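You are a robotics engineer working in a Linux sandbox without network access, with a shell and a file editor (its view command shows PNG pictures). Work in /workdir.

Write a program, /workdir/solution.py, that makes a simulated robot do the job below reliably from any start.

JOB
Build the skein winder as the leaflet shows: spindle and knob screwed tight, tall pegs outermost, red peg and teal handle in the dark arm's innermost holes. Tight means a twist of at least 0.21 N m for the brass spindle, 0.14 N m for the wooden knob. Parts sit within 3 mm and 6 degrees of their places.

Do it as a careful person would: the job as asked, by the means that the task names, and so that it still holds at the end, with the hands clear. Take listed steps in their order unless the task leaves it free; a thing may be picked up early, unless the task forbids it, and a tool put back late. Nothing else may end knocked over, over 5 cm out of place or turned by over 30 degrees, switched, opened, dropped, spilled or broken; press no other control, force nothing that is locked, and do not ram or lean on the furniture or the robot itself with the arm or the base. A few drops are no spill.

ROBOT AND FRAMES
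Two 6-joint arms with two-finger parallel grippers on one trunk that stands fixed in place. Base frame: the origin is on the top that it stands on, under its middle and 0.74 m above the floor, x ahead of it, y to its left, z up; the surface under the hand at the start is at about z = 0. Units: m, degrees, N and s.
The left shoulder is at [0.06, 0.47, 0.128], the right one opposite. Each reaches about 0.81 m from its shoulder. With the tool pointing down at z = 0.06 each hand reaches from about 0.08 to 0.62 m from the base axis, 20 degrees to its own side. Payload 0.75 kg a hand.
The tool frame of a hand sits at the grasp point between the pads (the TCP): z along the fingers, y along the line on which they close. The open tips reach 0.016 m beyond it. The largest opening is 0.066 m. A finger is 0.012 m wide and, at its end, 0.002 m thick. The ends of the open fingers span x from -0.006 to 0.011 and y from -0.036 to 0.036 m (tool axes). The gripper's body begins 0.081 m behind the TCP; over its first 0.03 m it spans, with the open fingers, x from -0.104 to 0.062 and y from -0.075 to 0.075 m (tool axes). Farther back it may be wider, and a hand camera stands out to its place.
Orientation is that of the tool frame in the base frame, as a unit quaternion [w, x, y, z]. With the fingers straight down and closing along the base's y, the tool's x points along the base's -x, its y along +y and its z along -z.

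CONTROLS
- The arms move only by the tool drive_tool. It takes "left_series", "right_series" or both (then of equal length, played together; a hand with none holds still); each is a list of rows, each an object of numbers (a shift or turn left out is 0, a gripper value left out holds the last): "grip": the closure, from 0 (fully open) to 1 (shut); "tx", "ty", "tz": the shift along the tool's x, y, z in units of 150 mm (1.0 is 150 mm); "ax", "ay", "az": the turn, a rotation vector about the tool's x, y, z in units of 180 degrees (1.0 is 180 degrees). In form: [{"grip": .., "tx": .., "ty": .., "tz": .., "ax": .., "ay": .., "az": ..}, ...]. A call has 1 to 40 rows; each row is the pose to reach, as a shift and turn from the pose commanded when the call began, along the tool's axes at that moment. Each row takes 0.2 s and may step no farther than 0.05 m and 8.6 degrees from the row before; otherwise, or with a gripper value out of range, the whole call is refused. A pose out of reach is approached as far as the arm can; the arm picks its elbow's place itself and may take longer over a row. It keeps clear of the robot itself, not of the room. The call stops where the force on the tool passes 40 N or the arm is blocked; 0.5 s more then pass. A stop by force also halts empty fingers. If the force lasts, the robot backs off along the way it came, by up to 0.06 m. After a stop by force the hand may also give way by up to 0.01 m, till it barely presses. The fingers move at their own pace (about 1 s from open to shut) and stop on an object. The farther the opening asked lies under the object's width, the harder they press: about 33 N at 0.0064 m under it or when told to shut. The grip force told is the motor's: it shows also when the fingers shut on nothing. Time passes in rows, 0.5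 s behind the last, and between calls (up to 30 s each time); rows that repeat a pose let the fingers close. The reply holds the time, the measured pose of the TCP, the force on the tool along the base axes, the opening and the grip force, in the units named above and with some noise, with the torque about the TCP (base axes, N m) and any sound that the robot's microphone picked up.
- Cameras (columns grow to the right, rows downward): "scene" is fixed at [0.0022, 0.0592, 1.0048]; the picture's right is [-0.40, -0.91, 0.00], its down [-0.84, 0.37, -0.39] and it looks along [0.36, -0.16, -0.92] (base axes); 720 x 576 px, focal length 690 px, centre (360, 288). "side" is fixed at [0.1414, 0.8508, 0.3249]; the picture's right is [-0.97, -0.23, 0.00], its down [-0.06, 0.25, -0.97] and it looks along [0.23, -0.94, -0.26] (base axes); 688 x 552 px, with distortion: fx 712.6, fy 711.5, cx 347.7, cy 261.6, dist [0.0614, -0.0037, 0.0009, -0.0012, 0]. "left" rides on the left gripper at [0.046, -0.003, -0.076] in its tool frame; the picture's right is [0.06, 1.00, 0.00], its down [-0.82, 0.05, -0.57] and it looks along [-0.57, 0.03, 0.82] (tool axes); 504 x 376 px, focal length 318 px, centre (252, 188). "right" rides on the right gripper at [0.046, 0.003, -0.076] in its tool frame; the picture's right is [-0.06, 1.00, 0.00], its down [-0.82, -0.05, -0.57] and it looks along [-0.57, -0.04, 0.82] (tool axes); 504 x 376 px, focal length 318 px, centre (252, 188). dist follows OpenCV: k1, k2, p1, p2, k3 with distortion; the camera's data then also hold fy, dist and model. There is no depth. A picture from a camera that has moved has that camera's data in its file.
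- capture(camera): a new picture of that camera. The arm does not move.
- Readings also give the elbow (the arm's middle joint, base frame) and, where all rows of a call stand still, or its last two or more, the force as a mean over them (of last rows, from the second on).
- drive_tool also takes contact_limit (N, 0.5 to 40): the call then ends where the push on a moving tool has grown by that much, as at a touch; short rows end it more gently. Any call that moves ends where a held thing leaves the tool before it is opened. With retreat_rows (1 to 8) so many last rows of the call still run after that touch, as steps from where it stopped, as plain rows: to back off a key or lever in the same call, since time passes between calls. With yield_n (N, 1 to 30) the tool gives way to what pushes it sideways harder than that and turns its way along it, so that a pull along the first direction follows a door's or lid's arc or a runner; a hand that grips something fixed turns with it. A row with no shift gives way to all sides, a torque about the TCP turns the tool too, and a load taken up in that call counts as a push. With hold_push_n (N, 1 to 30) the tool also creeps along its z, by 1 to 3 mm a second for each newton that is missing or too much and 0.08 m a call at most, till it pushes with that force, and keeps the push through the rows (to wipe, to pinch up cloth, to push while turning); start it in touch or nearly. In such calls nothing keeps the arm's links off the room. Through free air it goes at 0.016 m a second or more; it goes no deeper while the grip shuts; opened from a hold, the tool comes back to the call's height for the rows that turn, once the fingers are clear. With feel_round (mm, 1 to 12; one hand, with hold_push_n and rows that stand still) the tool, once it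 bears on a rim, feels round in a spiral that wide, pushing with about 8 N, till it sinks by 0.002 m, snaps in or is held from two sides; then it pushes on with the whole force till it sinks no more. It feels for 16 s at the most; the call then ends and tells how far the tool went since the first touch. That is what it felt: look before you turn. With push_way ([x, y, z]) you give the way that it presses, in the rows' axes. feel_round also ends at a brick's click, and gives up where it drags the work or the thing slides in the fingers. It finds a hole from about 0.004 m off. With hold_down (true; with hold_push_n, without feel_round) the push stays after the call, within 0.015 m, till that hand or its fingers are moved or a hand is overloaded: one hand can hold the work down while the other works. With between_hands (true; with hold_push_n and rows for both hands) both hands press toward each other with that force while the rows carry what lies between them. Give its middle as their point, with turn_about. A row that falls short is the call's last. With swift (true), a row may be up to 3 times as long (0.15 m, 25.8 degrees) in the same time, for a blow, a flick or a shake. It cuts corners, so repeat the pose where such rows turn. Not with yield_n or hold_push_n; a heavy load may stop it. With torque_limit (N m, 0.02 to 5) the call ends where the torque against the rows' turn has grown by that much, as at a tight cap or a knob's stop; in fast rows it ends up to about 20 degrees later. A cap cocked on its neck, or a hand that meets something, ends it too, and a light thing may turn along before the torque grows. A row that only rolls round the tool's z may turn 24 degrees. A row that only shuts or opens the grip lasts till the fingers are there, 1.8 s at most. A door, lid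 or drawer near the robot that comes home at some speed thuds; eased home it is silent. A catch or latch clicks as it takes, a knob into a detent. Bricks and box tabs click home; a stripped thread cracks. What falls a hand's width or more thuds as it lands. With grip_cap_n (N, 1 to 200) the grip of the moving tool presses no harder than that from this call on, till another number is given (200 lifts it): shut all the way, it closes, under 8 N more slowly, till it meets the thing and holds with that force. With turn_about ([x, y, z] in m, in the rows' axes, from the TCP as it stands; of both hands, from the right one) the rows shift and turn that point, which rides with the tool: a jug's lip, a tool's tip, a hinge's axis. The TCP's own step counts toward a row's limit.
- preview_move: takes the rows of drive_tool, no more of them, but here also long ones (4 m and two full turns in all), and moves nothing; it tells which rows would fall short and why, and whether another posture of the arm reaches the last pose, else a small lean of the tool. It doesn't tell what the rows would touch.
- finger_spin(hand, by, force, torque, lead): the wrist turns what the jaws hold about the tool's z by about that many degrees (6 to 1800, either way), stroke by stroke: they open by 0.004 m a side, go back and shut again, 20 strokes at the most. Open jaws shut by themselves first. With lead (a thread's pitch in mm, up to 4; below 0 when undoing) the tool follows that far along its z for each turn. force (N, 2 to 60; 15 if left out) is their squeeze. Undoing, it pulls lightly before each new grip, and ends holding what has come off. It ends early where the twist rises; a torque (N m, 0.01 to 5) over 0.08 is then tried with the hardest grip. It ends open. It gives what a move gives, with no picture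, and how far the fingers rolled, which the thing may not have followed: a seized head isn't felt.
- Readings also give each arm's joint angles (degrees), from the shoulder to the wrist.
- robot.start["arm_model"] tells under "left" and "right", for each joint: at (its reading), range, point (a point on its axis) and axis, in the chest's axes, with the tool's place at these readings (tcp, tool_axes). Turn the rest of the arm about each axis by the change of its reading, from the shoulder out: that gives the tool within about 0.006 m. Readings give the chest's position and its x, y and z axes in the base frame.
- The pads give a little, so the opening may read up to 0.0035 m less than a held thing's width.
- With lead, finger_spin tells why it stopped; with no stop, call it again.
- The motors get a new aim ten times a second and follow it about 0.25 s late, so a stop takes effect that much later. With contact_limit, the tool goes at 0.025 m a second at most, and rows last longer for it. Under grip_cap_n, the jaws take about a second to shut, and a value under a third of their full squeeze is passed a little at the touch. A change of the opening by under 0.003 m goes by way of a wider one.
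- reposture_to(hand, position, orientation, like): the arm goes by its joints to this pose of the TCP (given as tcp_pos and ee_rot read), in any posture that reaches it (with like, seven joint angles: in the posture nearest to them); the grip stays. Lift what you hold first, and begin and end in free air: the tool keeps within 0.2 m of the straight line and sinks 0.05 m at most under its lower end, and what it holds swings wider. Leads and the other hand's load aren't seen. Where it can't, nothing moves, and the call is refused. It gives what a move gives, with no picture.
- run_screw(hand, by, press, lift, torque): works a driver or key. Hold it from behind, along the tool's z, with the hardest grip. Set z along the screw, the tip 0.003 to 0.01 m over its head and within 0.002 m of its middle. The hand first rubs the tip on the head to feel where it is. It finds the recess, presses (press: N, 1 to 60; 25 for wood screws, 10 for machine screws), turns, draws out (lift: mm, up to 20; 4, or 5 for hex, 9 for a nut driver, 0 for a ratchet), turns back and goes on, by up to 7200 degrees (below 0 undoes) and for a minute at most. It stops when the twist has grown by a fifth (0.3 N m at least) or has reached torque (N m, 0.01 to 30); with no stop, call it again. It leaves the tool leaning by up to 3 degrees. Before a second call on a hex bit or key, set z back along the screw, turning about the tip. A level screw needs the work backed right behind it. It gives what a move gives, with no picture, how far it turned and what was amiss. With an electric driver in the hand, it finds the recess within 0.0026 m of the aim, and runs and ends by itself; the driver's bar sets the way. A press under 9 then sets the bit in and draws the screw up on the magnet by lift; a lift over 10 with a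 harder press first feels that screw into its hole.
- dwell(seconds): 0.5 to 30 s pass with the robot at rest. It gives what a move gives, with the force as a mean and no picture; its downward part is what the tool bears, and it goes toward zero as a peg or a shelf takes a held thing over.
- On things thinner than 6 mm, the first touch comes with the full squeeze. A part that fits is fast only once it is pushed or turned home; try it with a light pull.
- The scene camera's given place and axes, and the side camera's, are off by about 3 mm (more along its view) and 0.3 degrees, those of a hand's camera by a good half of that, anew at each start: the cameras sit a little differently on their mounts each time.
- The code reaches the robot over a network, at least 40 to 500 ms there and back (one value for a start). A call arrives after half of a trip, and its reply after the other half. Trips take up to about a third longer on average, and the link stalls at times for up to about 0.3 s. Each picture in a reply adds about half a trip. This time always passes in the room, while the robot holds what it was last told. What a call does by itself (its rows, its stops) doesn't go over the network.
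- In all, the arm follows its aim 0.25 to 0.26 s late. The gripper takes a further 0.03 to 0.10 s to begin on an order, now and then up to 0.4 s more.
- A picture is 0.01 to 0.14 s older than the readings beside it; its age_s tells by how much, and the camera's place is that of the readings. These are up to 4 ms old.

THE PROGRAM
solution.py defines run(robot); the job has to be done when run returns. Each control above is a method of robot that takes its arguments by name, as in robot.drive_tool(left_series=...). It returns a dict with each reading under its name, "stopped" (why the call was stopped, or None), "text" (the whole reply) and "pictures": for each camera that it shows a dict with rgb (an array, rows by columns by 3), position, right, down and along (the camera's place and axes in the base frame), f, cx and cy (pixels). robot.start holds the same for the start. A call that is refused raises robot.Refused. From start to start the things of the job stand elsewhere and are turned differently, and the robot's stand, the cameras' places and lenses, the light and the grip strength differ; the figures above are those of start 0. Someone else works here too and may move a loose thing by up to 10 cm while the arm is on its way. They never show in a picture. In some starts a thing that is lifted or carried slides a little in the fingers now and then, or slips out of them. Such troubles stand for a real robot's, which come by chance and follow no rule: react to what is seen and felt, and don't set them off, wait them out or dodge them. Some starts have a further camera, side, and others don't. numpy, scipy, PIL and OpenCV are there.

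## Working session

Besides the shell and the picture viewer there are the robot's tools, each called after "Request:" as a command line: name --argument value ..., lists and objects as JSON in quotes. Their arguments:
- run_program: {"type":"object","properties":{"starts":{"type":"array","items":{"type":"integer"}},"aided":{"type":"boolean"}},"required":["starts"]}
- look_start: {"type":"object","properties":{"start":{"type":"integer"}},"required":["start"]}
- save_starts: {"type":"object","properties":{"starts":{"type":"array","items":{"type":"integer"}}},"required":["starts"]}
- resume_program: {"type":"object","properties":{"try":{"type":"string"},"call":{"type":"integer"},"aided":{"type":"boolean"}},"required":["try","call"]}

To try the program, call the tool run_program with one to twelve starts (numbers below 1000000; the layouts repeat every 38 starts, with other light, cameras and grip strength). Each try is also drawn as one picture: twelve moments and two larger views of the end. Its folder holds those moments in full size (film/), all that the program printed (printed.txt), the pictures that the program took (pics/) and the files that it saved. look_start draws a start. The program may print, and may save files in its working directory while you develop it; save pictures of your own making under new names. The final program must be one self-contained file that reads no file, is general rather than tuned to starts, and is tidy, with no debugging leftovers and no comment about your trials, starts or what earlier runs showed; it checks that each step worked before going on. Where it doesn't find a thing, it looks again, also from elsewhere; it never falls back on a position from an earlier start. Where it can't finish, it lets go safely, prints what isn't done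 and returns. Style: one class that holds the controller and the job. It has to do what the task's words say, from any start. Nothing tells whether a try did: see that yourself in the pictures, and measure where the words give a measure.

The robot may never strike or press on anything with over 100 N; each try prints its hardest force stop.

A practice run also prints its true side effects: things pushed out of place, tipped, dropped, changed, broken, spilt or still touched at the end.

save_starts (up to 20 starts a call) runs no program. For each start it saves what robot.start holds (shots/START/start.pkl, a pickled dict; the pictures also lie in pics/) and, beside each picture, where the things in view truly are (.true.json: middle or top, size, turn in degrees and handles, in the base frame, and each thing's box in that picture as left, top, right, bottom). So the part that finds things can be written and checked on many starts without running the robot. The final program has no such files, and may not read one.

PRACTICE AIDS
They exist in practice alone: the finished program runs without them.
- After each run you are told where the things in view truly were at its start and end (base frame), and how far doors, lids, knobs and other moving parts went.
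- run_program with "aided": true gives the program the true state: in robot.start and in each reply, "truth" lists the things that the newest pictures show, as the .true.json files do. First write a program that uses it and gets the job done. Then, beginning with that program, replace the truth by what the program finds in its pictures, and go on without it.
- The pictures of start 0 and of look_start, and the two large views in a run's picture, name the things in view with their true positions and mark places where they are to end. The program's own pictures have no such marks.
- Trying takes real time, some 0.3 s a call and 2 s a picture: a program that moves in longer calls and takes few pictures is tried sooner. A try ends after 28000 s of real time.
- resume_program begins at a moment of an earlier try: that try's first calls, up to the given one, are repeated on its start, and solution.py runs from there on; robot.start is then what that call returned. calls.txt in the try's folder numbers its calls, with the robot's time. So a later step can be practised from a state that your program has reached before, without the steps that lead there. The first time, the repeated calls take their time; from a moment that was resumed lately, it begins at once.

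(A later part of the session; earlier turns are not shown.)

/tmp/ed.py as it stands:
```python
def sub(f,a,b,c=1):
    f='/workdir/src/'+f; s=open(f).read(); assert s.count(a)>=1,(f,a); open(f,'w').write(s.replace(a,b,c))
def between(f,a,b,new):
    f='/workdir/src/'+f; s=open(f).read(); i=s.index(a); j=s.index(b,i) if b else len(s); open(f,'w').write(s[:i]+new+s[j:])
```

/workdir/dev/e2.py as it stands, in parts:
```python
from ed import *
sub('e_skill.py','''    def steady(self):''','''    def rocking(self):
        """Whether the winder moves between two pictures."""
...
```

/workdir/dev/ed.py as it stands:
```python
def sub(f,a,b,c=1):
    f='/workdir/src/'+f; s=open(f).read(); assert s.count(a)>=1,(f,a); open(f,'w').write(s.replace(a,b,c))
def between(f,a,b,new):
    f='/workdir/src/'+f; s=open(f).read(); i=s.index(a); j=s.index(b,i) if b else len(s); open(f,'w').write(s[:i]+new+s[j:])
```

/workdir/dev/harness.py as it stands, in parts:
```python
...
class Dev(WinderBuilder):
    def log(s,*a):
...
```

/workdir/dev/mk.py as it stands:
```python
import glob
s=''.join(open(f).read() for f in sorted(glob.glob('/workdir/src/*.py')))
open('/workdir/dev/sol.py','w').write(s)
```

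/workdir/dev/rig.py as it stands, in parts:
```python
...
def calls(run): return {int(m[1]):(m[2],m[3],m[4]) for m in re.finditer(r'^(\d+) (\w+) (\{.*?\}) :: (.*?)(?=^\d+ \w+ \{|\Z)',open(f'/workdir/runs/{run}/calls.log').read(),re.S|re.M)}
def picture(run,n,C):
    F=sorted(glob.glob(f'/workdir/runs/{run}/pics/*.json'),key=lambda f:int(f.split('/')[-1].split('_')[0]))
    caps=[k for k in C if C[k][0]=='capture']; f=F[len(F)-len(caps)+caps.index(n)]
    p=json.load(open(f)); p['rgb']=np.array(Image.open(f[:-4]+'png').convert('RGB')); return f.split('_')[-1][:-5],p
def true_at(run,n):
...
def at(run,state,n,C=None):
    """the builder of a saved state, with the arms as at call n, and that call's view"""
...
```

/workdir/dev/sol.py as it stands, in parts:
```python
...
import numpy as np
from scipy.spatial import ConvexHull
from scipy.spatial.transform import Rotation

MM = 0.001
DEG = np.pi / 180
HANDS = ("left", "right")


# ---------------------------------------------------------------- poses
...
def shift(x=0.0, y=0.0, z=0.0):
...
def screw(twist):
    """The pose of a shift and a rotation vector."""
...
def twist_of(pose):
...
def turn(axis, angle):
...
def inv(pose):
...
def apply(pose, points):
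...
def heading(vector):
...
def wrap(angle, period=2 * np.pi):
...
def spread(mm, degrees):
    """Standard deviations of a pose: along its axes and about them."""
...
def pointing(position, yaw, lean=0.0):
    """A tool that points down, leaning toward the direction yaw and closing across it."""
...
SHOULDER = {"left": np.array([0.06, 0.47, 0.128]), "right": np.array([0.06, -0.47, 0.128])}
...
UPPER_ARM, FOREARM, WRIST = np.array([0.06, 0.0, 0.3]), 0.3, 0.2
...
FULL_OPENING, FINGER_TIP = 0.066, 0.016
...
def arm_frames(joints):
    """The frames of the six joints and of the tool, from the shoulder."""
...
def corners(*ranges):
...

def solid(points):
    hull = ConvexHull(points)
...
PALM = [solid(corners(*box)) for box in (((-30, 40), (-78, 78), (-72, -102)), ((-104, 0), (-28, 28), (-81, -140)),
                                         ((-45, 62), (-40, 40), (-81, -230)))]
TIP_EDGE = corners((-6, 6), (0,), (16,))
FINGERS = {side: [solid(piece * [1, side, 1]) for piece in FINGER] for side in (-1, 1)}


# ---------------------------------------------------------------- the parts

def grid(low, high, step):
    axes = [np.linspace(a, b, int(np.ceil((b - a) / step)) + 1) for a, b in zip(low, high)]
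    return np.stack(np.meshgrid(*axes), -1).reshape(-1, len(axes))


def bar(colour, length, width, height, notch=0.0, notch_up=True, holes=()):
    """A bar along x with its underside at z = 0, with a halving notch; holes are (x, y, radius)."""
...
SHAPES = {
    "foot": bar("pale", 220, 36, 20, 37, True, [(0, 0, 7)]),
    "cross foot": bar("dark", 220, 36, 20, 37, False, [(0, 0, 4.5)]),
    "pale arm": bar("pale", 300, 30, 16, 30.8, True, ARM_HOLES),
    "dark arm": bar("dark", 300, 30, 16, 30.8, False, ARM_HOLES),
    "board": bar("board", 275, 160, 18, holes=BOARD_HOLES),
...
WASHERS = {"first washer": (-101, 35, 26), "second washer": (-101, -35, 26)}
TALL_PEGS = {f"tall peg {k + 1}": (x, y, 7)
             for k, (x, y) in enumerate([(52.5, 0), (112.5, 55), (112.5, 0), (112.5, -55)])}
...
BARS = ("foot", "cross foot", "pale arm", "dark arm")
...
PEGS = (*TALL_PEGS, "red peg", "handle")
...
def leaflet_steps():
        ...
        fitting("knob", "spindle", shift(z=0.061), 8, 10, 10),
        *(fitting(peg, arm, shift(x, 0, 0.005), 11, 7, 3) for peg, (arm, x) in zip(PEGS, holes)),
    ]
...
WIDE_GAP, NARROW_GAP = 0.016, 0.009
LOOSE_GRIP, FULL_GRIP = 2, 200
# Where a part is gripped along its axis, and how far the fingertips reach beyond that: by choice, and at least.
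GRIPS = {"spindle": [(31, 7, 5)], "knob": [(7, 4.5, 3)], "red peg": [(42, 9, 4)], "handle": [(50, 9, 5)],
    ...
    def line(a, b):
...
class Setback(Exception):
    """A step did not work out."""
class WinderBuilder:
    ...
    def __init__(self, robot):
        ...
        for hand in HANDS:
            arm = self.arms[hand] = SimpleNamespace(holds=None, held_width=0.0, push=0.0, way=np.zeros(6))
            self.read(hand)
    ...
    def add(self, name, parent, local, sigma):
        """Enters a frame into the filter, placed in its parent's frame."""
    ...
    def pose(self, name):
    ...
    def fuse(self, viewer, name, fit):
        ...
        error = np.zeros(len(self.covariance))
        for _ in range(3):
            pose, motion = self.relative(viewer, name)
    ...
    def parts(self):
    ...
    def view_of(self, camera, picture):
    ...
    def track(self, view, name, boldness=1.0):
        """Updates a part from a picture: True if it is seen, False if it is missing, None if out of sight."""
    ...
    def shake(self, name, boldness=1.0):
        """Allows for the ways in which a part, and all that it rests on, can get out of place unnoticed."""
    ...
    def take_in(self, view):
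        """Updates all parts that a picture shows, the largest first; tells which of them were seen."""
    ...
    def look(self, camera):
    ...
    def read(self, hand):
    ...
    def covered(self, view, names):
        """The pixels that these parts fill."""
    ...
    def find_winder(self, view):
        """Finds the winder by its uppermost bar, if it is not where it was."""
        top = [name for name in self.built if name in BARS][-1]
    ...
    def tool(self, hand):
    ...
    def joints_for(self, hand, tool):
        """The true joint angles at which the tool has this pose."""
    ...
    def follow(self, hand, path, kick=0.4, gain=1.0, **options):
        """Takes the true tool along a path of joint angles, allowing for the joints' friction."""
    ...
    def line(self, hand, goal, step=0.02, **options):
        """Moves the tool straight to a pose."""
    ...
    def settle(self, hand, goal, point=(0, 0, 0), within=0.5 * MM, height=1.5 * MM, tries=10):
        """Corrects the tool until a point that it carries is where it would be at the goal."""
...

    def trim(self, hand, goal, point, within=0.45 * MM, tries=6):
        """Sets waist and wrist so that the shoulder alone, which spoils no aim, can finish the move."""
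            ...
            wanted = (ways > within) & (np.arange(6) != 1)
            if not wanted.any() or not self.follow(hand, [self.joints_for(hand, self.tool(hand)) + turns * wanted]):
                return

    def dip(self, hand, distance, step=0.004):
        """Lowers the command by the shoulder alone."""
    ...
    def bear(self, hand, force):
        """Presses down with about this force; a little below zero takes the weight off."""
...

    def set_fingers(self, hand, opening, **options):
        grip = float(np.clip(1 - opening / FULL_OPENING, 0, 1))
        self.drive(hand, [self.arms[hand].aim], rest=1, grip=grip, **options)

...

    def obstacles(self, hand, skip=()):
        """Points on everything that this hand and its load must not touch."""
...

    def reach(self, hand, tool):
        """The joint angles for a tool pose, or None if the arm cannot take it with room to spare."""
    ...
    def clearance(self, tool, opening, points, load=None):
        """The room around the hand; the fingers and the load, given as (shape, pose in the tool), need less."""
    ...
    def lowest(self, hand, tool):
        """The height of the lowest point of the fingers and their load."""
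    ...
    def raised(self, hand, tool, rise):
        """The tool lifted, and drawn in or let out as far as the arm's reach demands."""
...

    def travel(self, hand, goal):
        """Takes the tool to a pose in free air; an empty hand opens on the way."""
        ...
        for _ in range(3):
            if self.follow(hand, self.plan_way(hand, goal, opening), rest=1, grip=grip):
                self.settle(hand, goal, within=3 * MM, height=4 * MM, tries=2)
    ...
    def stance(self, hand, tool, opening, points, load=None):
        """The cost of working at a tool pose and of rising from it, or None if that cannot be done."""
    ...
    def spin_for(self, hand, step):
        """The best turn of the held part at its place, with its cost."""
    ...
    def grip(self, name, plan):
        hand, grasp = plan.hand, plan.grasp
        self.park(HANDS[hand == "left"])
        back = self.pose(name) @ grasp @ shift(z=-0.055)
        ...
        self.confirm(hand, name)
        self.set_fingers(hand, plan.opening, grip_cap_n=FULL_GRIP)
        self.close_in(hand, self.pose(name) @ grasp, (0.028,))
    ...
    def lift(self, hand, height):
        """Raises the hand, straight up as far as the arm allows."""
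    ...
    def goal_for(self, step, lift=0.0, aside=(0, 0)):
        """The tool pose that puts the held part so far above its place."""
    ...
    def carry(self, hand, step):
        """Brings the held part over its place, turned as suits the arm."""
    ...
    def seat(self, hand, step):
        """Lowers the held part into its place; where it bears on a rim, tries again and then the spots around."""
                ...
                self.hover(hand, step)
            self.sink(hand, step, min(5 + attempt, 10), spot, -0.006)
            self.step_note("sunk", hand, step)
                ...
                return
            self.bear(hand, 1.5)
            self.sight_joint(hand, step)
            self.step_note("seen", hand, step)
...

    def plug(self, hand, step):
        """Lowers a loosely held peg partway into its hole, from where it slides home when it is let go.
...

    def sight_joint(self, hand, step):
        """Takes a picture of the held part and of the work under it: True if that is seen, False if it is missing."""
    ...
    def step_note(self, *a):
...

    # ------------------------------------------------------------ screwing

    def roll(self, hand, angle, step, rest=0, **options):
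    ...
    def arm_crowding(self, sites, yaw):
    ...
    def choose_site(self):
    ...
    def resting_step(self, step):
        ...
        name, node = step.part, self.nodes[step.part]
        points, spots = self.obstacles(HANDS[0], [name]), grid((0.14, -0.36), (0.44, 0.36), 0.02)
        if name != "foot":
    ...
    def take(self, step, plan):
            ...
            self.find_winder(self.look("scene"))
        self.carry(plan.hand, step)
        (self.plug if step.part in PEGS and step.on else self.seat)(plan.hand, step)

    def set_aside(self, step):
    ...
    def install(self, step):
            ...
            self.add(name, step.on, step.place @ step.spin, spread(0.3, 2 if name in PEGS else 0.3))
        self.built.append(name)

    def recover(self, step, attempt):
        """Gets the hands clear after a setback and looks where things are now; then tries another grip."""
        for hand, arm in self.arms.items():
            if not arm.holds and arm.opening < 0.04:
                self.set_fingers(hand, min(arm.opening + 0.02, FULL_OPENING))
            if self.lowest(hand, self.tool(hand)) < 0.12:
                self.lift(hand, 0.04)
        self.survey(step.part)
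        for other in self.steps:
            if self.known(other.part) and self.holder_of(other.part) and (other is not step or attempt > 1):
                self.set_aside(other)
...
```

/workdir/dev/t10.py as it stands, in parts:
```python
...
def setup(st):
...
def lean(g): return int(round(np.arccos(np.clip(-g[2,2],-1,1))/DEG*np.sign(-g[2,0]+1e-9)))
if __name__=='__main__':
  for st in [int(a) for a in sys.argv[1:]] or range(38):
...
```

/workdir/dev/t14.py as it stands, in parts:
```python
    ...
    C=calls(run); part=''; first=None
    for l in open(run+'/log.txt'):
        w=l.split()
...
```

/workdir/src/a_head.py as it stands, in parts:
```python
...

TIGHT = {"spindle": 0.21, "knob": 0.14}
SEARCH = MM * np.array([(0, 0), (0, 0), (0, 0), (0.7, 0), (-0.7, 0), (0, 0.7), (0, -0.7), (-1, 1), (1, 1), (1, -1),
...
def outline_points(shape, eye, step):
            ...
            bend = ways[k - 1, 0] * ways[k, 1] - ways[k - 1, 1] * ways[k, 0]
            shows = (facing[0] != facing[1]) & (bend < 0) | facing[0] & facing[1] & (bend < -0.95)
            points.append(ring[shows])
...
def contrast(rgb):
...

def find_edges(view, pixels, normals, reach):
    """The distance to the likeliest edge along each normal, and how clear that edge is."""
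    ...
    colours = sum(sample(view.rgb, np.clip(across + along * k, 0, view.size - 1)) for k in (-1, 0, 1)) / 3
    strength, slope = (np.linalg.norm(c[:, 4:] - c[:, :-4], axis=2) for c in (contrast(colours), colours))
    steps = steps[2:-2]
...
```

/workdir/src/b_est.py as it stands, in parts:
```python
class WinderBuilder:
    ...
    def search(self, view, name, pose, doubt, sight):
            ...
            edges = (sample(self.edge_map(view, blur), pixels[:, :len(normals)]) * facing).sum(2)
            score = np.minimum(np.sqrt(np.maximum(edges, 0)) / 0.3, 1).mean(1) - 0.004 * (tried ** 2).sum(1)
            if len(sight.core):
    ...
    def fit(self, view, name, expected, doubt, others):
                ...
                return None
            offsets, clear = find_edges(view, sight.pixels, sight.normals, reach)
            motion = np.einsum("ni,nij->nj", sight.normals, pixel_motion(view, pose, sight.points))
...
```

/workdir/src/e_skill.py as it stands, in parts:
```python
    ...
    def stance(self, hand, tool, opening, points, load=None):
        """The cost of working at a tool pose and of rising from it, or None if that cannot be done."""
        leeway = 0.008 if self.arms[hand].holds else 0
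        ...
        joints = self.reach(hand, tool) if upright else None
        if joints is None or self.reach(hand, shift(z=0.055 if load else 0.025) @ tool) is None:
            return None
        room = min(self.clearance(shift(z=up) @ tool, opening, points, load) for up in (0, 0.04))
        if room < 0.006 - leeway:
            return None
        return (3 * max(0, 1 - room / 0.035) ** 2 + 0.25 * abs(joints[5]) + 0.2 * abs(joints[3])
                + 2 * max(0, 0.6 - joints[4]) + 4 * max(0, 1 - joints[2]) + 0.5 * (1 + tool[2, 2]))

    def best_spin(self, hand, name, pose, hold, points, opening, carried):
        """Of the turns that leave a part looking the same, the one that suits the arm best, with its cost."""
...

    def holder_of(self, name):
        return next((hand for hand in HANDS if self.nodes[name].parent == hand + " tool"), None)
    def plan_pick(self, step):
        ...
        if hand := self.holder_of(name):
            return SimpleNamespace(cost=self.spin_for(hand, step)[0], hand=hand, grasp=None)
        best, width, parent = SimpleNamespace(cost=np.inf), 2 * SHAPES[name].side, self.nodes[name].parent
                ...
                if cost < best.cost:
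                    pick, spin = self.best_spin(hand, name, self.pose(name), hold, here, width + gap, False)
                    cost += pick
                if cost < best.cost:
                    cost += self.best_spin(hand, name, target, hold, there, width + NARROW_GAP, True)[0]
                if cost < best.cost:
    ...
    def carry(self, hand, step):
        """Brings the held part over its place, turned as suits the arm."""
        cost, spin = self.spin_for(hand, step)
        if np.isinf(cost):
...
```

```bash
cd /workdir/dev; cat > e1.py <<'EOF'
from ed import *
# --- head
sub('a_head.py','from scipy.spatial import ConvexHull\n','from scipy.spatial import ConvexHull, cKDTree\n')
between('a_head.py','def grid(low, high, step):','def bar(','')
sub('a_head.py','def solid(points):','''def grid(low, high, step):
    axes = [np.linspace(a, b, int(np.ceil((b - a) / step)) + 1) for a, b in zip(low, high)]
    return np.stack(np.meshgrid(*axes), -1).reshape(-1, len(axes))


def solid(points):''')
sub('a_head.py','''for side in (-1, 1)}
''','''for side in (-1, 1)}
HAND_CLOUD = np.vstack([grid(piece.points.min(0), piece.points.max(0), 0.03) for piece in PALM]
                       + [corners((-16, 16), (-20, 20), (-15,)), corners((-28, 28), (-50, 0, 50), (-50,)), TIP_EDGE])
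FOREARM_CLOUD = grid((-FOREARM, -0.035, -0.035), (0, 0.035, 0.035), 0.04)
''')
sub('a_head.py','shift(x, 0, 0.005), 11, 7, 3)','shift(x, 0, 0.005), 11, 4, 5)')
sub('a_head.py','LOOSE_GRIP, FULL_GRIP = 2, 200\n','ARM_TIP = 3.5 * DEG\n')
sub('b_est.py','SimpleNamespace(holds=None, held_width=0.0, push=0.0, way=np.zeros(6))','SimpleNamespace(holds=None, held_width=0.0, steadies=False, push=0.0,\n                                                    way=np.zeros(6))')
# --- move
between('d_move.py','    def obstacles(','    def reach(','''    def things(self, skip):
        """Points on the furniture and on all parts but these."""
        return np.vstack([self.fixtures, self.clutter]
                         + [apply(self.pose(name), SHAPES[name].cloud) for name in self.parts() if name not in skip])

    def body_of(self, hand, tool):
        """Points on the hand and its forearm at a tool pose."""
        wrist = self.pose(hand + " base") @ arm_frames(self.joints_for(hand, tool))[3]
        return np.vstack([apply(wrist, FOREARM_CLOUD), apply(tool, HAND_CLOUD)])

    def obstacles(self, hand, skip=()):
        """Points on everything that this hand and its load must not touch; an idle hand can make way."""
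        other, points = OTHER[hand], self.things({*skip, self.arms[hand].holds})
        busy = self.arms[other].holds or self.arms[other].steadies
        return np.vstack([points, self.body_of(other, self.tool(other))]) if busy else points

''')
sub('a_head.py','HANDS = ("left", "right")\n','HANDS = ("left", "right")\nOTHER = {"left": "right", "right": "left"}\n')
for f in ('e_skill.py','f_job.py'): sub(f,'HANDS[hand == "left"]','OTHER[hand]',9)
sub('f_job.py','self.obstacles(HANDS[0], [name])','self.things([name])')
between('d_move.py','    def travel(','        for _ in range(3):','''    def travel(self, hand, goal, grip=0.0):
        """Takes the tool to a pose in free air; an empty hand sets its fingers on the way."""
        arm = self.arms[hand]
        opening, grip = (arm.opening, None) if arm.holds else (FULL_OPENING, grip)
''')
sub('d_move.py','within=0.45 * MM, tries=6):','within=0.45 * MM, tries=8):')
sub('d_move.py','''            if not wanted.any() or not self.follow(hand, [self.joints_for(hand, self.tool(hand)) + turns * wanted]):
''','''            joints = self.joints_for(hand, self.tool(hand)) + turns * wanted
            if not wanted.any() or not self.follow(hand, [joints], kick=0.1, gain=0.8):
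''')
sub('d_move.py','''    def set_fingers(self, hand, opening, **options):''','''    def set_fingers(self, hand, opening):''')
sub('d_move.py','rest=1, grip=grip, **options)','rest=1, grip=grip)')
# --- skill
sub('e_skill.py',', grip_cap_n=FULL_GRIP','',9)
between('e_skill.py','    def plug(','    def sight_joint(','')
sub('e_skill.py','spot, -0.006)','spot, 0.001 if step.part in PEGS and step.on else -0.006)')
sub('e_skill.py','''            self.bear(hand, 1.5)
''','''            if self.arms[hand].push > 1.5:
                self.bear(hand, 1.5)
''')
sub('e_skill.py','''    # ------------------------------------------------------------ screwing
''','''    # ------------------------------------------------------------ steadying

    def steady(self, hand, step):
        """Presses on one of the winder's arms, out of the way of the hand that is to put a peg in.

        Left to themselves the arms tip at a touch, spring back and rattle their pegs out."""
        worker, options = OTHER[hand], []
        step.spin = turn("z", self.spin_for(worker, step)[1])
        busy = np.vstack([self.body_of(worker, self.goal_for(step, lift)) for lift in (0, 0.04)]
                         + [apply(self.pose(step.on) @ step.place, SHAPES[step.part].cloud)])
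        points, nearby = np.vstack([self.obstacles(hand, BARS), busy]), cKDTree(busy)
        for name, along, yaw, lean in itertools.product(BARS[2:], (-0.112, -0.075, 0.075, 0.112),
                                                        np.arange(0, 360, 22.5) * DEG, np.array([-20, 0, 20, 40]) * DEG):
            spot = np.array([along, 0, SHAPES[name].top + 0.004])
            goal = pointing(apply(self.pose(name), spot), yaw, lean) @ shift(z=-FINGER_TIP)
            if (cost := self.stance(hand, goal, 0, points)) is not None:
                gap = nearby.query(self.body_of(hand, goal))[0].min()
                options.append((cost + 50 * max(0.08 - gap, 0) + 15 * abs(along), name, spot, goal, gap))
        if not options:
            return
        cost, name, spot, goal, gap = min(options, key=lambda option: option[0])
        self.step_note("steady %s %s %.0f c%.1f gap%.0f lean%.0f" % (hand[0], name[:4], spot[0] / MM, cost, gap / MM, np.arccos(-goal[2, 2]) / DEG), hand, None)
        offset = goal[:3, 3] - apply(self.pose(name), spot)
        self.travel(hand, self.raised(hand, goal, 0.03), grip=0.97)
        self.shake(name)
        self.look(hand)
        goal[:3, 3] = apply(self.pose(name), spot) + offset
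        self.line(hand, goal, step=0.006)
        self.settle(hand, goal, within=2 * MM, height=3 * MM, tries=3)
        self.press(hand)
        self.look(hand)

    def press(self, hand):
        """Bears on the winder's arm under the fingertips, which tips it as far as it goes."""
        arm = self.arms[hand]
        arm.steadies = True
        while arm.push < 7:
            self.dip(hand, 0.004, step=0.002)
            if self.halted or self.lowest(hand, self.tool(hand)) < 0.044:
                raise Setback("the winder's arm is not under the fingers")
        toward = apply(inv(self.pose("spindle")) @ self.tool(hand), [0, 0, FINGER_TIP]) * [1, 1, 0]
        self.tip_arms(np.cross([0, 0, ARM_TIP], toward) / np.linalg.norm(toward))
        self.step_note("pressed z%.1f P%.1f" % (self.lowest(hand, self.tool(hand)) / MM, arm.push), hand, None)

    def tip_arms(self, tilt):
        spun = turn("z", heading(self.nodes["pale arm"].local[:3, 0]))
        self.add("pale arm", "spindle", screw(np.r_[0, 0, 0.041, tilt]) @ spun, spread(0.4, 1))

    def rocking(self, camera):
        """Whether the winder moves between two pictures."""
        first = self.view_of(camera, self.robot.capture(camera=camera)["pictures"][camera])
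        self.robot.dwell(seconds=0.5)
        second = self.view_of(camera, self.robot.capture(camera=camera)["pictures"][camera])
        change = cv2.GaussianBlur(first.tone - second.tone, (0, 0), 1.5)
        change = np.abs(change - np.median(change, (0, 1))).max(2)
        winder = (self.covered(second, self.built) > 0) & (second.blind == 0)
        self.step_note("stir %.3f" % np.percentile(change[winder], 98), "left", None)
        return winder.any() and np.percentile(change[winder], 98) > 0.1

    def let_up(self, hand):
        """Eases the fingers off the winder's arm; presses again if that leaves the arms rocking."""
        for attempt in range(4):
            if attempt:
                self.press(hand)
            for _ in range(5):
                if self.lowest(hand, self.tool(hand)) < 0.066:
                    self.dip(hand, -0.012, step=0.001)
            self.tip_arms(np.zeros(3))
            if not self.rocking(hand):
                break
        self.arms[hand].steadies = False
        self.lift(hand, 0.03)

    def stop_steadying(self):
        for hand in HANDS:
            if self.arms[hand].steadies:
                self.let_up(hand)

    # ------------------------------------------------------------ screwing
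''')
# --- job
sub('f_job.py','''        self.carry(plan.hand, step)
        (self.plug if step.part in PEGS and step.on else self.seat)(plan.hand, step)
''','''            if step.part in PEGS and any(name in PEGS for name in self.built):
                self.steady(OTHER[plan.hand], step)
        self.carry(plan.hand, step)
        self.seat(plan.hand, step)
''')
sub('f_job.py','''        self.built.append(name)
''','''        self.built.append(name)
        self.stop_steadying()
''')
sub('f_job.py','''        for hand, arm in self.arms.items():
            if not arm.holds and arm.opening < 0.04:
                self.set_fingers(hand, min(arm.opening + 0.02, FULL_OPENING))
            if self.lowest(hand, self.tool(hand)) < 0.12:
                self.lift(hand, 0.04)
''','''        for hand, arm in self.arms.items():
            if not arm.steadies:
                if not arm.holds and arm.opening < 0.04:
                    self.set_fingers(hand, min(arm.opening + 0.02, FULL_OPENING))
                if self.lowest(hand, self.tool(hand)) < 0.12:
                    self.lift(hand, 0.04)
        self.stop_steadying()
''')
EOF
python3 e1.py && python3 mk.py && grep -n "choose_heading" -A8 sol.py | head -40
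```

```text
1666:    def choose_heading(self):
1667-        """The pose of the pale arm on the spindle: over the foot, unless another heading leaves more room."""
1668-        foot, spindle = self.pose("foot"), self.pose("spindle")
1669-        yaw = min(np.arange(-90, 90, 10) * DEG, key=lambda yaw: 0.002 * abs(np.sin(2 * yaw)) + 1e-4 * abs(yaw)
1670-                  + self.arm_crowding(foot[None, :2, 3], heading(foot[:3, 0]) + yaw)[0])
1671-        return shift(z=0.041) @ turn("z", heading(foot[:3, 0]) - heading(spindle[:3, 0]) + yaw)
1672-
1673-    def look_closely(self, name):
1674-        point = apply(self.pose(name), SHAPES[name].core.mean(0))
--
1785:            step.place = self.choose_site() if name == "foot" else self.choose_heading()
1786-        if name in BARS:
1787-            self.make_room(step)
1788-        if name in TIGHT:
1789-            self.screw_in(step)
1790-        else:
1791-            plan = self.prepare(step)
1792-            self.take(step, plan)
1793-            self.release(plan.hand, step)
```

```bash
cd /workdir/dev; cat > e2.py <<'EOF'
from ed import *
between('e_skill.py','    def steady(','        offset = goal','''    def plan_press(self, hand, step):
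        """The spot on one of the winder's arms, and the pose over it, that are most out of the other hand's way."""
        worker, options = OTHER[hand], []
        step.spin = turn("z", self.spin_for(worker, step)[1])
        busy = np.vstack([self.body_of(worker, self.goal_for(step, lift)) for lift in (0, 0.04)]
                         + [apply(self.pose(step.on) @ step.place, SHAPES[step.part].cloud)])
        points, nearby = np.vstack([self.obstacles(hand, BARS), busy]), cKDTree(busy)
        for name, along in itertools.product(("pale arm", "dark arm"), (-0.112, -0.075, 0.075, 0.112)):
            spot = np.array([along, 0, SHAPES[name].top + 0.004])
            for yaw, lean in itertools.product(np.arange(0, 360, 22.5) * DEG, np.array([-20, 0, 20, 40]) * DEG):
                goal = pointing(apply(self.pose(name), spot), yaw, lean) @ shift(z=-FINGER_TIP)
                if (cost := self.stance(hand, goal, 0, points)) is not None:
                    gap = nearby.query(self.body_of(hand, goal))[0].min()
                    options.append((cost + 50 * max(0.08 - gap, 0) + 15 * abs(along), name, spot, goal, gap))
        return min(options, key=lambda option: option[0], default=None)

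    def steady(self, hand, step):
        """Presses on the winder's arms while the other hand puts a peg in.

        Left to themselves the arms tip at a touch, spring back and rattle their pegs out."""
        plan = self.plan_press(hand, step)
        if plan is None:
            return
        cost, name, spot, goal, gap = plan
        self.step_note("steady %s %s %.0f c%.1f gap%.0f lean%.0f" % (hand[0], name[:4], spot[0] / MM, cost, gap / MM, np.arccos(-goal[2, 2]) / DEG), hand, None)
''')
EOF
python3 e2.py; python3 mk.py; cat > t17.py <<'EOF'
# steadying feasibility over headings
from t10 import *
for st in [int(a) for a in sys.argv[1:]]:
  for hd in (0,45,90,135):
    b=setup(st); b.steps[0].place=b.choose_site(); out=[]; t0=time.time()
    for s in b.steps:
        n=s.part
        if n=='pale arm': s.place=shift(z=.041)@turn('z',hd*DEG-heading(b.pose('spindle')[:3,0]))
        if n in PEGS[1:]:
            p=b.plan_pick(s)
            if p.cost<99:
                b.add(n,p.hand+' tool',inv(p.grasp),spread(1,1))
                q=b.plan_press(OTHER[p.hand],s)
                out.append(f"{p.hand[0]}{lean(p.grasp)}/{p.cost:.1f}:"+(f"{q[1][0]}{q[2][0]*1000:.0f} l{np.arccos(-q[3][2,2])/DEG:.0f} g{q[4]*1000:.0f} c{q[0]:.1f}" if q else 'NONE'))
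            else: out.append('nopick')
        b.add(n,s.on,s.place,spread(.3,.3)); b.built.append(n)
    print(st,(b.pose('foot')[:2,3]*1000).round(),hd,' | '.join(out),'%.0fs'%(time.time()-t0),flush=True)
EOF
(python3 t17.py 0 5 > o1.txt 2>&1 &  python3 t17.py 13 22 > o2.txt 2>&1; wait); cat o1.txt o2.txt
```

```text
0 [290. -53.] 0 r0/0.2:p75 l40 g83 c2.2 | r24/2.2:NONE | r0/-0.1:d75 l40 g68 c3.3 | r12/0.7:NONE | r0/0.2:d112 l40 g31 c6.5 15s
0 [290. -53.] 45 r0/-0.0:p75 l40 g83 c2.5 | r0/0.7:p75 l0 g3 c7.1 | r0/0.1:d75 l40 g88 c2.7 | r0/0.9:NONE | r0/0.3:d112 l40 g42 c5.8 14s
0 [290. -53.] 90 r0/0.0:d75 l20 g69 c2.4 | r0/0.2:d-75 l40 g97 c1.7 | r12/0.6:d112 l40 g87 c4.0 | r0/1.0:NONE | r0/0.3:d112 l40 g33 c6.4 17s
0 [290. -53.] 135 r0/0.2:d-112 l20 g79 c2.4 | r0/-0.0:d-75 l20 g85 c1.2 | r24/1.8:p112 l40 g37 c6.1 | r0/0.7:NONE | r0/-0.0:d112 l40 g17 c6.8 19s
5 [310. -43.] 0 r0/0.2:p75 l40 g83 c2.2 | r24/2.2:NONE | r0/-0.1:d75 l40 g68 c3.3 | r36/4.9:NONE | r0/0.0:d112 l40 g31 c6.7 21s
5 [310. -43.] 45 r0/-0.1:p75 l40 g83 c2.5 | r0/1.2:p75 l0 g7 c7.0 | r0/0.1:d75 l40 g88 c2.7 | r36/5.1:NONE | r0/0.2:d112 l40 g42 c5.8 18s
5 [310. -43.] 90 r0/0.0:d112 l40 g91 c2.3 | r0/0.2:d-75 l40 g97 c1.7 | r12/0.8:d112 l40 g79 c4.1 | r36/5.2:NONE | r0/0.1:d112 l40 g33 c6.4 17s
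5 [310. -43.] 135 r0/0.2:d-112 l20 g79 c2.4 | r0/-0.0:d-75 l20 g85 c1.2 | r24/2.0:p112 l40 g35 c6.2 | r36/6.3:NONE | r12/0.3:d112 l40 g18 c6.9 21s
13 [290. -24.] 0 r0/0.2:d75 l20 g52 c2.8 | r24/2.2:NONE | r0/-0.1:d75 l40 g68 c3.3 | r12/0.5:NONE | r-24/6.6:NONE 25s
13 [290. -24.] 45 r0/-0.1:p75 l40 g83 c2.6 | r12/1.2:d-75 l20 g6 c6.4 | r0/0.1:d75 l40 g88 c2.7 | r0/0.6:NONE | r0/2.2:d112 l40 g42 c5.8 22s
13 [290. -24.] 90 r0/0.0:d112 l20 g93 c2.4 | r0/0.2:d-75 l20 g79 c2.9 | r12/1.1:d112 l40 g79 c4.2 | r0/0.3:NONE | l24/6.9:p-112 l40 g33 c6.3 26s
13 [290. -24.] 135 r0/0.2:d-112 l20 g79 c2.4 | r0/0.0:d-75 l20 g85 c1.2 | r24/2.1:p75 l40 g20 c6.0 | r0/0.4:d-112 l40 g26 c6.8 | r12/2.2:d112 l40 g23 c6.5 26s
22 [220.  14.] 0 r-12/2.4:p112 l40 g63 c4.6 | r24/2.6:NONE | r0/-0.2:d75 l40 g74 c3.1 | r12/1.0:NONE | r0/-0.0:d112 l40 g30 c7.0 29s
22 [220.  14.] 45 r0/0.0:p75 l40 g83 c2.8 | r12/1.7:d-112 l40 g52 c4.0 | r0/0.1:d75 l40 g88 c2.7 | r0/0.9:d-112 l40 g33 c6.3 | r0/0.2:d112 l40 g30 c7.0 20s
22 [220.  14.] 90 r0/-0.0:d-112 l20 g76 c2.4 | r-12/2.4:d-112 l20 g87 c2.2 | r12/0.7:d75 l0 g46 c4.4 | r0/0.8:d-112 l40 g17 c6.9 | r0/0.2:NONE 25s
22 [220.  14.] 135 r0/0.2:d-112 l20 g79 c2.4 | r0/0.0:d-75 l20 g84 c1.5 | r24/2.2:d75 l40 g30 c5.5 | r0/0.6:d-112 l40 g26 c7.0 | r12/0.4:NONE 19s
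```

```bash
cd /workdir/dev; cat > e3.py <<'EOF'
from ed import *
between('e_skill.py','    def best_spin(','    def holder_of(','''    def spins(self, hand, name, pose, hold, points, opening, carried):
        """The turns that leave a part looking the same, as (cost, angle): the one that suits the arm best first."""
        angles = np.arange(0, 360, 15) * DEG
        if name in BARS or name in WASHERS and self.nodes[name].parent == "board" and not carried:
            angles = np.add.outer((0, np.pi), (0,) if name in BARS else np.arange(-30, 31, 15) * DEG).ravel()
        elif abs(pose[2, 2]) < 0.7:
            angles = heading(pose[2]) - heading(hold[:3, 1]) + np.array([-1, 1]) * np.pi / 2
        load = (SHAPES[name], inv(hold)) if carried else None
        stiff = 0.4 * (carried and name in PEGS)
        return sorted((self.stance(hand, pose @ turn("z", angle) @ hold, opening, points, load)
                       + stiff * abs(np.sin(angle)), angle) for angle in angles)

    def spins_for(self, hand, step):
        """The turns of the held part at its place, the best first."""
        name, points = step.part, self.obstacles(hand, self.bed_of(step))
        return self.spins(hand, name, self.pose(step.on) @ step.place, inv(self.nodes[name].local), points,
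                          2 * SHAPES[name].side + NARROW_GAP, True)

''')
sub('e_skill.py','or None if that cannot be done."""','infinite if that cannot be done."""')
between('e_skill.py','        if joints is None or self.reach','        return (3 * max','''        if joints is None or self.reach(hand, shift(z=0.055 if load else 0.025) @ tool) is None:
            return np.inf
        room = min(self.clearance(shift(z=up) @ tool, opening, points, load) for up in (0, 0.04))
        if room < 0.006 - leeway:
            return np.inf
''')
sub('e_skill.py','cost=self.spin_for(hand, step)[0]','cost=self.spins_for(hand, step)[0][0]')
sub('e_skill.py','self.best_spin(hand, name, self.pose(name), hold, here, width + gap, False)','self.spins(hand, name, self.pose(name), hold, here, width + gap, False)[0]')
sub('e_skill.py','self.best_spin(hand, name, target, hold, there, width + NARROW_GAP, True)[0]','self.spins(hand, name, target, hold, there, width + NARROW_GAP, True)[0][0]')
sub('e_skill.py','cost, spin = self.spin_for(hand, step)','cost, spin = self.spins_for(hand, step)[0]')
between('e_skill.py','        worker, options = OTHER[hand], []','    def steady(','''        worker, workings, options = OTHER[hand], [], []
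        for cost, spin in self.spins_for(worker, step):
            if np.isfinite(cost):
                step.spin = turn("z", spin)
                body = np.vstack([self.body_of(worker, self.goal_for(step, lift)) for lift in (0, 0.04)])
                workings.append((cost, cKDTree(body)))
        peg = apply(self.pose(step.on) @ step.place, SHAPES[step.part].cloud)
        points = np.vstack([self.obstacles(hand, BARS), peg])
        for name, along in itertools.product(("pale arm", "dark arm"), (-0.112, -0.075, 0.075, 0.112)):
            spot = np.array([along, 0, SHAPES[name].top + 0.004])
            for yaw, lean in itertools.product(np.arange(0, 360, 22.5) * DEG, np.array([0, 25, 45, 60]) * DEG):
                goal = pointing(apply(self.pose(name), spot), yaw, lean) @ shift(z=-FINGER_TIP)
                cost = self.stance(hand, goal, 0, points) + 15 * abs(along)
                if np.isfinite(cost):
                    body = self.body_of(hand, goal)
                    gaps = [(more, tree.query(body, distance_upper_bound=0.08)[0].min()) for more, tree in workings]
                    options += [(cost + more + 70 * max(0.08 - gap, 0), name, spot, goal, gap)
                                for more, gap in gaps if gap > 0.035]
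        return min(options, key=lambda option: option[0], default=None)

''')
sub('f_job.py','''    def look_closely(''','''    def share_out_holes(self):
        """Gives the pegs their holes: first those that lie where the steadying left hand will have to be."""
        for names in (TALL_PEGS, ("red peg", "handle")):
            steps = [step for step in self.steps if step.part in names]
            holes = sorted(((step.on, step.place) for step in steps), key=lambda hole: np.linalg.norm(
                (self.pose(hole[0]) @ hole[1])[:3, 3] - SHOULDER["left"]))
            for step, hole in zip(steps, holes):
                step.on, step.place = hole

    def look_closely(''')
sub('f_job.py','''        self.built.append(name)
''','''        self.built.append(name)
        if name == "knob":
            self.share_out_holes()
''')
EOF
python3 e3.py; python3 mk.py; sed -i 's/        b.add(n,s.on,s.place,spread(.3,.3)); b.built.append(n)/&\n        if n=="knob": b.share_out_holes()/; s/for hd in (0,45,90,135)/for hd in (0,30,60,90,120,150)/' t17.py
(python3 t17.py 0 > o1.txt 2>&1 &  python3 t17.py 22 > o2.txt 2>&1; wait); cat o1.txt o2.txt
```

```text
0 [290. -53.] 0 r0/0.2:p75 l45 ginf c1.9 | r12/1.1:d75 l60 ginf c3.5 | r0/-0.1:d75 l25 ginf c2.9 | r12/0.7:p-112 l60 g39 c8.4 | r0/0.2:d112 l60 g77 c4.7 17s
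0 [290. -53.] 30 r12/2.0:p-75 l60 ginf c3.7 | r0/0.1:d75 l60 ginf c2.7 | r0/0.1:d75 l60 ginf c3.0 | r0/0.3:p112 l60 g42 c8.4 | r0/0.2:d112 l60 ginf c4.6 20s
0 [290. -53.] 60 r24/2.0:d75 l60 ginf c4.5 | r0/-0.1:p75 l25 g73 c3.2 | r0/0.1:d75 l25 ginf c2.9 | r12/2.4:d-112 l60 g58 c6.6 | r0/0.3:d112 l60 g79 c4.8 22s
0 [290. -53.] 90 r0/0.2:d-75 l45 ginf c1.9 | r12/1.1:p75 l60 ginf c3.5 | r0/-0.1:p75 l25 ginf c2.9 | r0/1.0:p112 l60 g68 c5.5 | r0/0.3:d112 l60 ginf c5.3 16s
0 [290. -53.] 120 r12/2.0:d75 l60 ginf c3.7 | r0/0.1:p75 l60 ginf c2.7 | r0/0.1:p75 l60 ginf c3.0 | r0/0.2:d75 l60 g55 c5.0 | r0/0.1:d-112 l60 ginf c5.1 17s
0 [290. -53.] 150 r24/2.0:p75 l60 ginf c4.5 | r0/-0.1:d-75 l25 g73 c3.2 | r0/0.1:p75 l25 ginf c2.9 | r12/2.0:d112 l60 g70 c5.9 | r0/-0.1:d-112 l60 ginf c5.3 21s
22 [220.  14.] 0 r-12/2.4:p75 l45 g78 c3.5 | r12/1.4:d75 l60 ginf c3.5 | r0/-0.2:d75 l25 ginf c3.0 | r12/1.0:d-112 l60 g44 c7.2 | r0/-0.0:d112 l60 g77 c4.7 25s
22 [220.  14.] 30 r24/2.2:p-112 l0 g75 c3.7 | r0/0.7:p75 l25 g77 c3.3 | r0/-0.0:d75 l60 ginf c3.0 | r12/1.1:p112 l60 g48 c7.1 | r0/0.1:d112 l60 ginf c4.5 24s
22 [220.  14.] 60 r24/2.7:p-112 l60 g62 c6.3 | r0/-0.0:d-112 l45 ginf c2.4 | r0/0.1:d75 l25 ginf c3.0 | r0/0.8:d-112 l60 ginf c4.5 | r0/0.2:d112 l60 g79 c4.7 23s
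22 [220.  14.] 90 r-12/2.4:d-75 l45 g78 c3.5 | r12/1.4:p75 l60 ginf c3.5 | r0/-0.2:p75 l25 ginf c3.0 | r0/0.8:d-112 l60 ginf c4.6 | r0/0.2:d112 l60 ginf c4.8 25s
22 [220.  14.] 120 r24/2.2:d112 l0 g75 c3.7 | r0/0.7:d-75 l25 g77 c3.3 | r0/-0.0:p75 l60 ginf c3.0 | r12/1.1:p112 l60 g64 c5.5 | r0/0.1:d-112 l60 ginf c5.0 21s
22 [220.  14.] 150 r24/2.7:d112 l60 g62 c6.3 | r0/-0.0:p-112 l45 ginf c2.4 | r0/0.1:p75 l25 ginf c3.0 | r12/0.9:d112 l60 ginf c5.3 | r0/-0.1:d-112 l60 ginf c4.6 17s
```

```bash
cd /workdir/dev; python3 - <<'EOF'
from ed import *
sub('f_job.py','''        """The pose of the pale arm on the spindle: over the foot, unless another heading leaves more room."""''','''        """The pose of the pale arm on the spindle: over a foot and across the table, if that leaves enough room."""''')
sub('f_job.py','''        yaw = min(np.arange(-90, 90, 10) * DEG, key=lambda yaw: 0.002 * abs(np.sin(2 * yaw)) + 1e-4 * abs(yaw)
                  + self.arm_crowding(foot[None, :2, 3], heading(foot[:3, 0]) + yaw)[0])
        return shift(z=0.041) @ turn("z", heading(foot[:3, 0]) - heading(spindle[:3, 0]) + yaw)''','''        along = heading(foot[:3, 0])
        yaw = min(along + np.arange(-90, 90, 10) * DEG, key=lambda yaw: 0.002 * abs(np.sin(2 * (yaw - along)))
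                  + 0.001 * abs(np.cos(yaw - 25 * DEG)) + self.arm_crowding(foot[None, :2, 3], yaw)[0])
        return shift(z=0.041) @ turn("z", yaw - heading(spindle[:3, 0]))''')
sub('e_skill.py','''        while arm.push < 7:
            self.dip(hand, 0.004, step=0.002)
            if self.halted or self.lowest(hand, self.tool(hand)) < 0.044:
                raise Setback("the winder's arm is not under the fingers")
''','''        for _ in range(15):
            self.dip(hand, 0.004, step=0.002)
            if self.lowest(hand, self.tool(hand)) < 0.044:
                raise Setback("the winder's arm is not under the fingers")
            if arm.push > 6.5:
                break
''')
EOF
python3 mk.py; cat > t18.py <<'EOF'
# tall pegs after release: how well are they fitted
from rig import *
import sol
def cases():
    for d in sorted(glob.glob('/workdir/runs/03[56]_*')):
        run=d.split('/')[-1]; part=None; L=open(d+'/log.txt').read().split('\n')
        if not os.path.exists(d+'/state_knob.pkl'): continue
        C=None
        for i,l in enumerate(L):
            m=re.match(r'\d+ PART (tall peg \d).*',l)
            if 'PART' in l: part=m[1] if m and 'REST' not in l else None
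            if part and ('. released' in l or 'SETBACK the '+part+' is not where' in l and 'seen' in ' '.join(L[i-3:i])):
                n=int(l.split()[0]); C=C or calls(run)
                if C[n][0]=='capture': yield run,part,n,C,l
def load():
    if os.path.exists('t18.pkl'): return pickle.load(open('t18.pkl','rb'))
    out=[]
    for run,part,n,C,l in cases():
        b,v=at(run,'knob',n,C)
        for p in PEGS: b.nodes[p].lost=True
        T=true_at(run,n); arm=T.get('pale arm')
        if arm: b.add('pale arm','spindle',shift(z=.041)@turn('z',wrap(arm[0][3]*DEG-heading(b.pose('pale arm')[:3,0]),np.pi))@turn('z',heading(b.nodes['pale arm'].local[:3,0])),spread(.4,2))
        b.take_in(v); b.take_in(v)
        s=[s for s in b.steps if s.part==part][0]; P=(b.pose(s.on)@s.place)[:3,3]*1000
        t=min(T['tall peg'],key=lambda t:np.hypot(t[0]-P[0],t[1]-P[1]))
        v.maps={}; del b.log; b.robot=SimpleNamespace(n=n)
        out.append((run,part,n,l,t,P,b.__dict__,v))
    pickle.dump(out,open('t18.pkl','wb')); return out
if __name__=='__main__':
    rows=[]
    for run,part,n,l,t,P,d,v in load():
        if np.hypot(t[0]-P[0],t[1]-P[1])>15 or t[4]>7: continue
        b=Dev.__new__(Dev); b.__dict__.update(d); b.log=lambda *a:None
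        s=[s for s in b.steps if s.part==part][0]
        b.add(part,s.on,s.place,spread((0.5,0.5,2),(4,4,.5))); b.nodes[part].lost=False; b.shake(part)
        r=b.track(v,part); f=v.fits[part]; e=twist_of(inv(b.pose(s.on)@s.place)@b.pose(part))/np.repeat([MM,DEG],3)
        rows.append((f.score if f else 0,np.hypot(*e[:2]),e[2],np.hypot(*e[3:5]),r is True))
        if len(sys.argv)>1: print(run,n,part[-1],t[2],t[4],r,np.array(rows[-1][:4]),f and f.count)
    R=np.array(rows); print(len(R),'seen',R[:,4].sum(),'score',np.percentile(R[:,0],[0,10,50]),'xy',np.percentile(R[:,1],[50,90,100]),'z',np.percentile(R[:,2],[0,10,50,90,100]),'tilt',np.percentile(R[:,3],[50,90,100]))
EOF
time python3 t18.py v
```

```text
035_start1 740 1 101 0 True [0.58 0.08 1.13 3.93] 79
035_start1 786 2 98 0 True [ 0.76  0.17 -0.19  1.74] 85
035_start19 846 1 98 0 True [0.63 0.01 0.97 0.71] 94
035_start19 926 2 100 0 True [ 0.82  0.18 -0.29  2.33] 80
035_start19 974 3 99 0 True [0.77 0.01 0.54 0.28] 114
035_start19 1078 4 99 0 True [0.79 0.04 0.8  0.32] 107
035_start19 1253 4 99 0 True [0.82 0.03 1.46 1.01] 94
035_start19 1295 4 99 0 True [0.82 0.05 1.42 0.95] 94
035_start5 901 1 99 0 True [0.75 0.01 1.14 2.08] 89
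035_start5 950 2 99 0 True [ 0.75  0.14 -0.16  2.8 ] 83
035_start5 1005 3 98 2 True [0.87 0.01 1.35 3.61] 90
035_start5 1071 4 99 0 True [ 0.76  0.02 -0.01  2.06] 102
035_start5 1271 2 100 4 True [0.47 0.15 1.79 4.29] 88
035_start7 774 1 99 0 True [0.84 0.01 1.28 1.59] 87
035_start7 826 2 99 0 True [0.79 0.19 0.05 2.09] 81
035_start7 888 3 99 0 True [ 0.68  0.06 -0.04  0.75] 107
035_start7 926 4 99 0 True [0.89 0.03 1.11 0.62] 90
035_start7 1141 4 94 2 True [ 0.85  0.03 -0.25  1.06] 71
036_start1 925 1 98 0 False [0.28 0.   0.   0.  ] 57
036_start10 786 1 99 0 True [0.82 0.01 0.84 1.65] 83
036_start10 832 2 99 0 True [ 0.8   0.19 -0.25  2.2 ] 83
036_start10 916 3 98 0 True [0.83 0.06 0.84 0.54] 95
036_start10 1065 4 99 0 True [0.85 0.04 0.38 0.65] 93
036_start10 1312 1 99 0 True [0.77 0.   0.86 1.71] 85
036_start13 818 1 99 0 True [0.71 0.04 0.62 1.56] 82
036_start13 865 2 99 0 True [0.8  0.18 0.06 1.36] 75
036_start13 898 3 99 0 True [0.77 0.02 0.54 0.08] 114
036_start13 939 4 99 0 True [0.79 0.15 1.95 1.  ] 94
036_start19 884 1 99 0 True [0.74 0.06 0.69 0.48] 101
036_start19 952 2 99 0 True [0.77 0.02 0.32 0.17] 111
036_start19 998 3 98 0 True [0.81 0.   0.6  0.72] 91
036_start19 1045 4 99 0 True [0.78 0.03 0.92 0.58] 83
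036_start24 839 1 100 7 True [0.42 0.05 2.17 6.85] 63
036_start5 953 1 99 0 True [0.75 0.07 0.69 1.89] 85
036_start5 1070 2 99 0 True [0.72 0.17 0.33 1.15] 113
036_start5 1116 3 99 0 True [ 0.79  0.15 -0.56  2.59] 88
036_start5 1170 4 99 0 True [0.81 0.02 1.88 0.64] 95
036_start5 1261 4 99 0 True [0.86 0.03 1.35 0.85] 88
036_start7 832 1 99 0 True [0.85 0.04 1.07 1.69] 88
036_start7 887 2 99 0 True [0.72 0.32 0.44 1.58] 108
036_start7 948 3 99 0 True [ 0.82  0.04 -0.06  0.04] 104
036_start7 1016 4 100 6 True [0.83 0.06 0.74 5.67] 103
42 seen 41.0 score [0.28 0.63 0.79] xy [0.04 0.18 0.32] z [-0.56 -0.18  0.69  1.46  2.17] tilt [1.26 3.53 6.85]
real	0m49.755s
user	0m42.147s
sys	0m7.867s
```

```bash
cd /workdir/dev; python3 - <<'EOF'
from ed import *
sub('a_head.py','(bend < -0.95)','(bend < -0.8)')
sub('a_head.py','def find_edges(view, pixels, normals, reach):','def find_edges(view, pixels, normals, reach, gain):')
sub('a_head.py','for c in (contrast(colours), colours))','for c in (gain * contrast(colours), colours))')
sub('b_est.py','find_edges(view, sight.pixels, sight.normals, reach)','find_edges(view, sight.pixels, sight.normals, reach, FAINT.get(name, 1))')
sub('b_est.py','score = np.minimum(np.sqrt(np.maximum(edges, 0)) / 0.3, 1).mean(1) - 0.004 * (tried ** 2).sum(1)','edges = np.sqrt(np.maximum(edges, 0)) * FAINT.get(name, 1)\n            score = np.minimum(edges / 0.3, 1).mean(1) - 0.004 * (tried ** 2).sum(1)')
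sub('a_head.py','TIGHT = {','FAINT = dict.fromkeys(TALL_PEGS, 2.0)\nTIGHT = {')
EOF
python3 mk.py; cat > t19.py <<'EOF'
from t18 import *
D=load()
for gain in (1,1.5,2,3):
    for k in sol.FAINT: sol.FAINT[k]=gain
    rows=[];neg=[];hard=[]
    for run,part,n,l,t,P,d,v in D:
        if np.hypot(t[0]-P[0],t[1]-P[1])>15 or t[4]>7: continue
        for k in (0,1):
            b=Dev.__new__(Dev); b.__dict__.update(pickle.loads(pickle.dumps(d))); b.log=lambda *a:None
            s=[s for s in b.steps if s.part==part][0]; place=s.place.copy()
            if k: place[0,3]*=95/135
            b.add(part,s.on,place,spread((0.5,0.5,2),(4,4,.5))); b.nodes[part].lost=False; b.shake(part)
            r=b.track(v,part); f=v.fits[part]; e=twist_of(inv(b.pose(s.on)@place)@b.pose(part))/np.repeat([MM,DEG],3)
            (neg if k else rows).append((f.score if f else 0,np.hypot(*e[:2]),e[2],np.hypot(*e[3:5]),r is True))
            if not k and run in('036_start1','036_start24','035_start1'): hard.append(np.array(rows[-1][:4]))
    R=np.array(rows); N=np.array(neg); print(gain,len(R),'seen',R[:,4].sum(),'score',np.percentile(R[:,0],[0,10,50]),'z',np.percentile(R[:,2],[0,10,50,90,100]),'tilt',np.percentile(R[:,3],[50,90,100]),'NEG',N[:,4].sum(),np.percentile(N[:,0],[50,90,100]),*hard)
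EOF
python3 t19.py
```

```text
1 42 seen 40.0 score [0.18 0.54 0.72] z [-0.6  -0.04  0.47  1.07  1.96] tilt [0.65 1.69 5.27] NEG 3.0 [0.16 0.3  0.39] [0.51 0.07 0.84 3.87] [0.63 0.02 0.03 0.54] [0.18 0.   0.   0.  ] [0.27 0.   0.   0.  ]
1.5 42 seen 40.0 score [0.24 0.67 0.76] z [-0.6  -0.15  0.39  0.96  1.94] tilt [0.64 1.51 5.31] NEG 2.0 [0.19 0.33 0.47] [0.84 0.02 0.69 1.46] [ 0.71  0.13 -0.22  1.23] [0.24 0.   0.   0.  ] [0.32 0.   0.   0.  ]
2 42 seen 41.0 score [0.22 0.7  0.77] z [-0.6  -0.14  0.41  0.96  1.82] tilt [0.69 1.68 5.34] NEG 5.0 [0.21 0.36 0.5 ] [0.86 0.02 0.73 1.46] [ 0.73  0.13 -0.21  1.2 ] [0.22 0.   0.   0.  ] [0.38 0.07 0.59 5.23]
3 42 seen 42.0 score [0.43 0.72 0.77] z [-0.6  -0.17  0.42  0.94  1.75] tilt [0.79 2.1  5.33] NEG 4.0 [0.24 0.36 0.57] [0.84 0.18 0.59 1.93] [ 0.76  0.13 -0.22  1.24] [0.75 0.05 0.41 1.18] [0.43 0.06 0.74 5.33]
```

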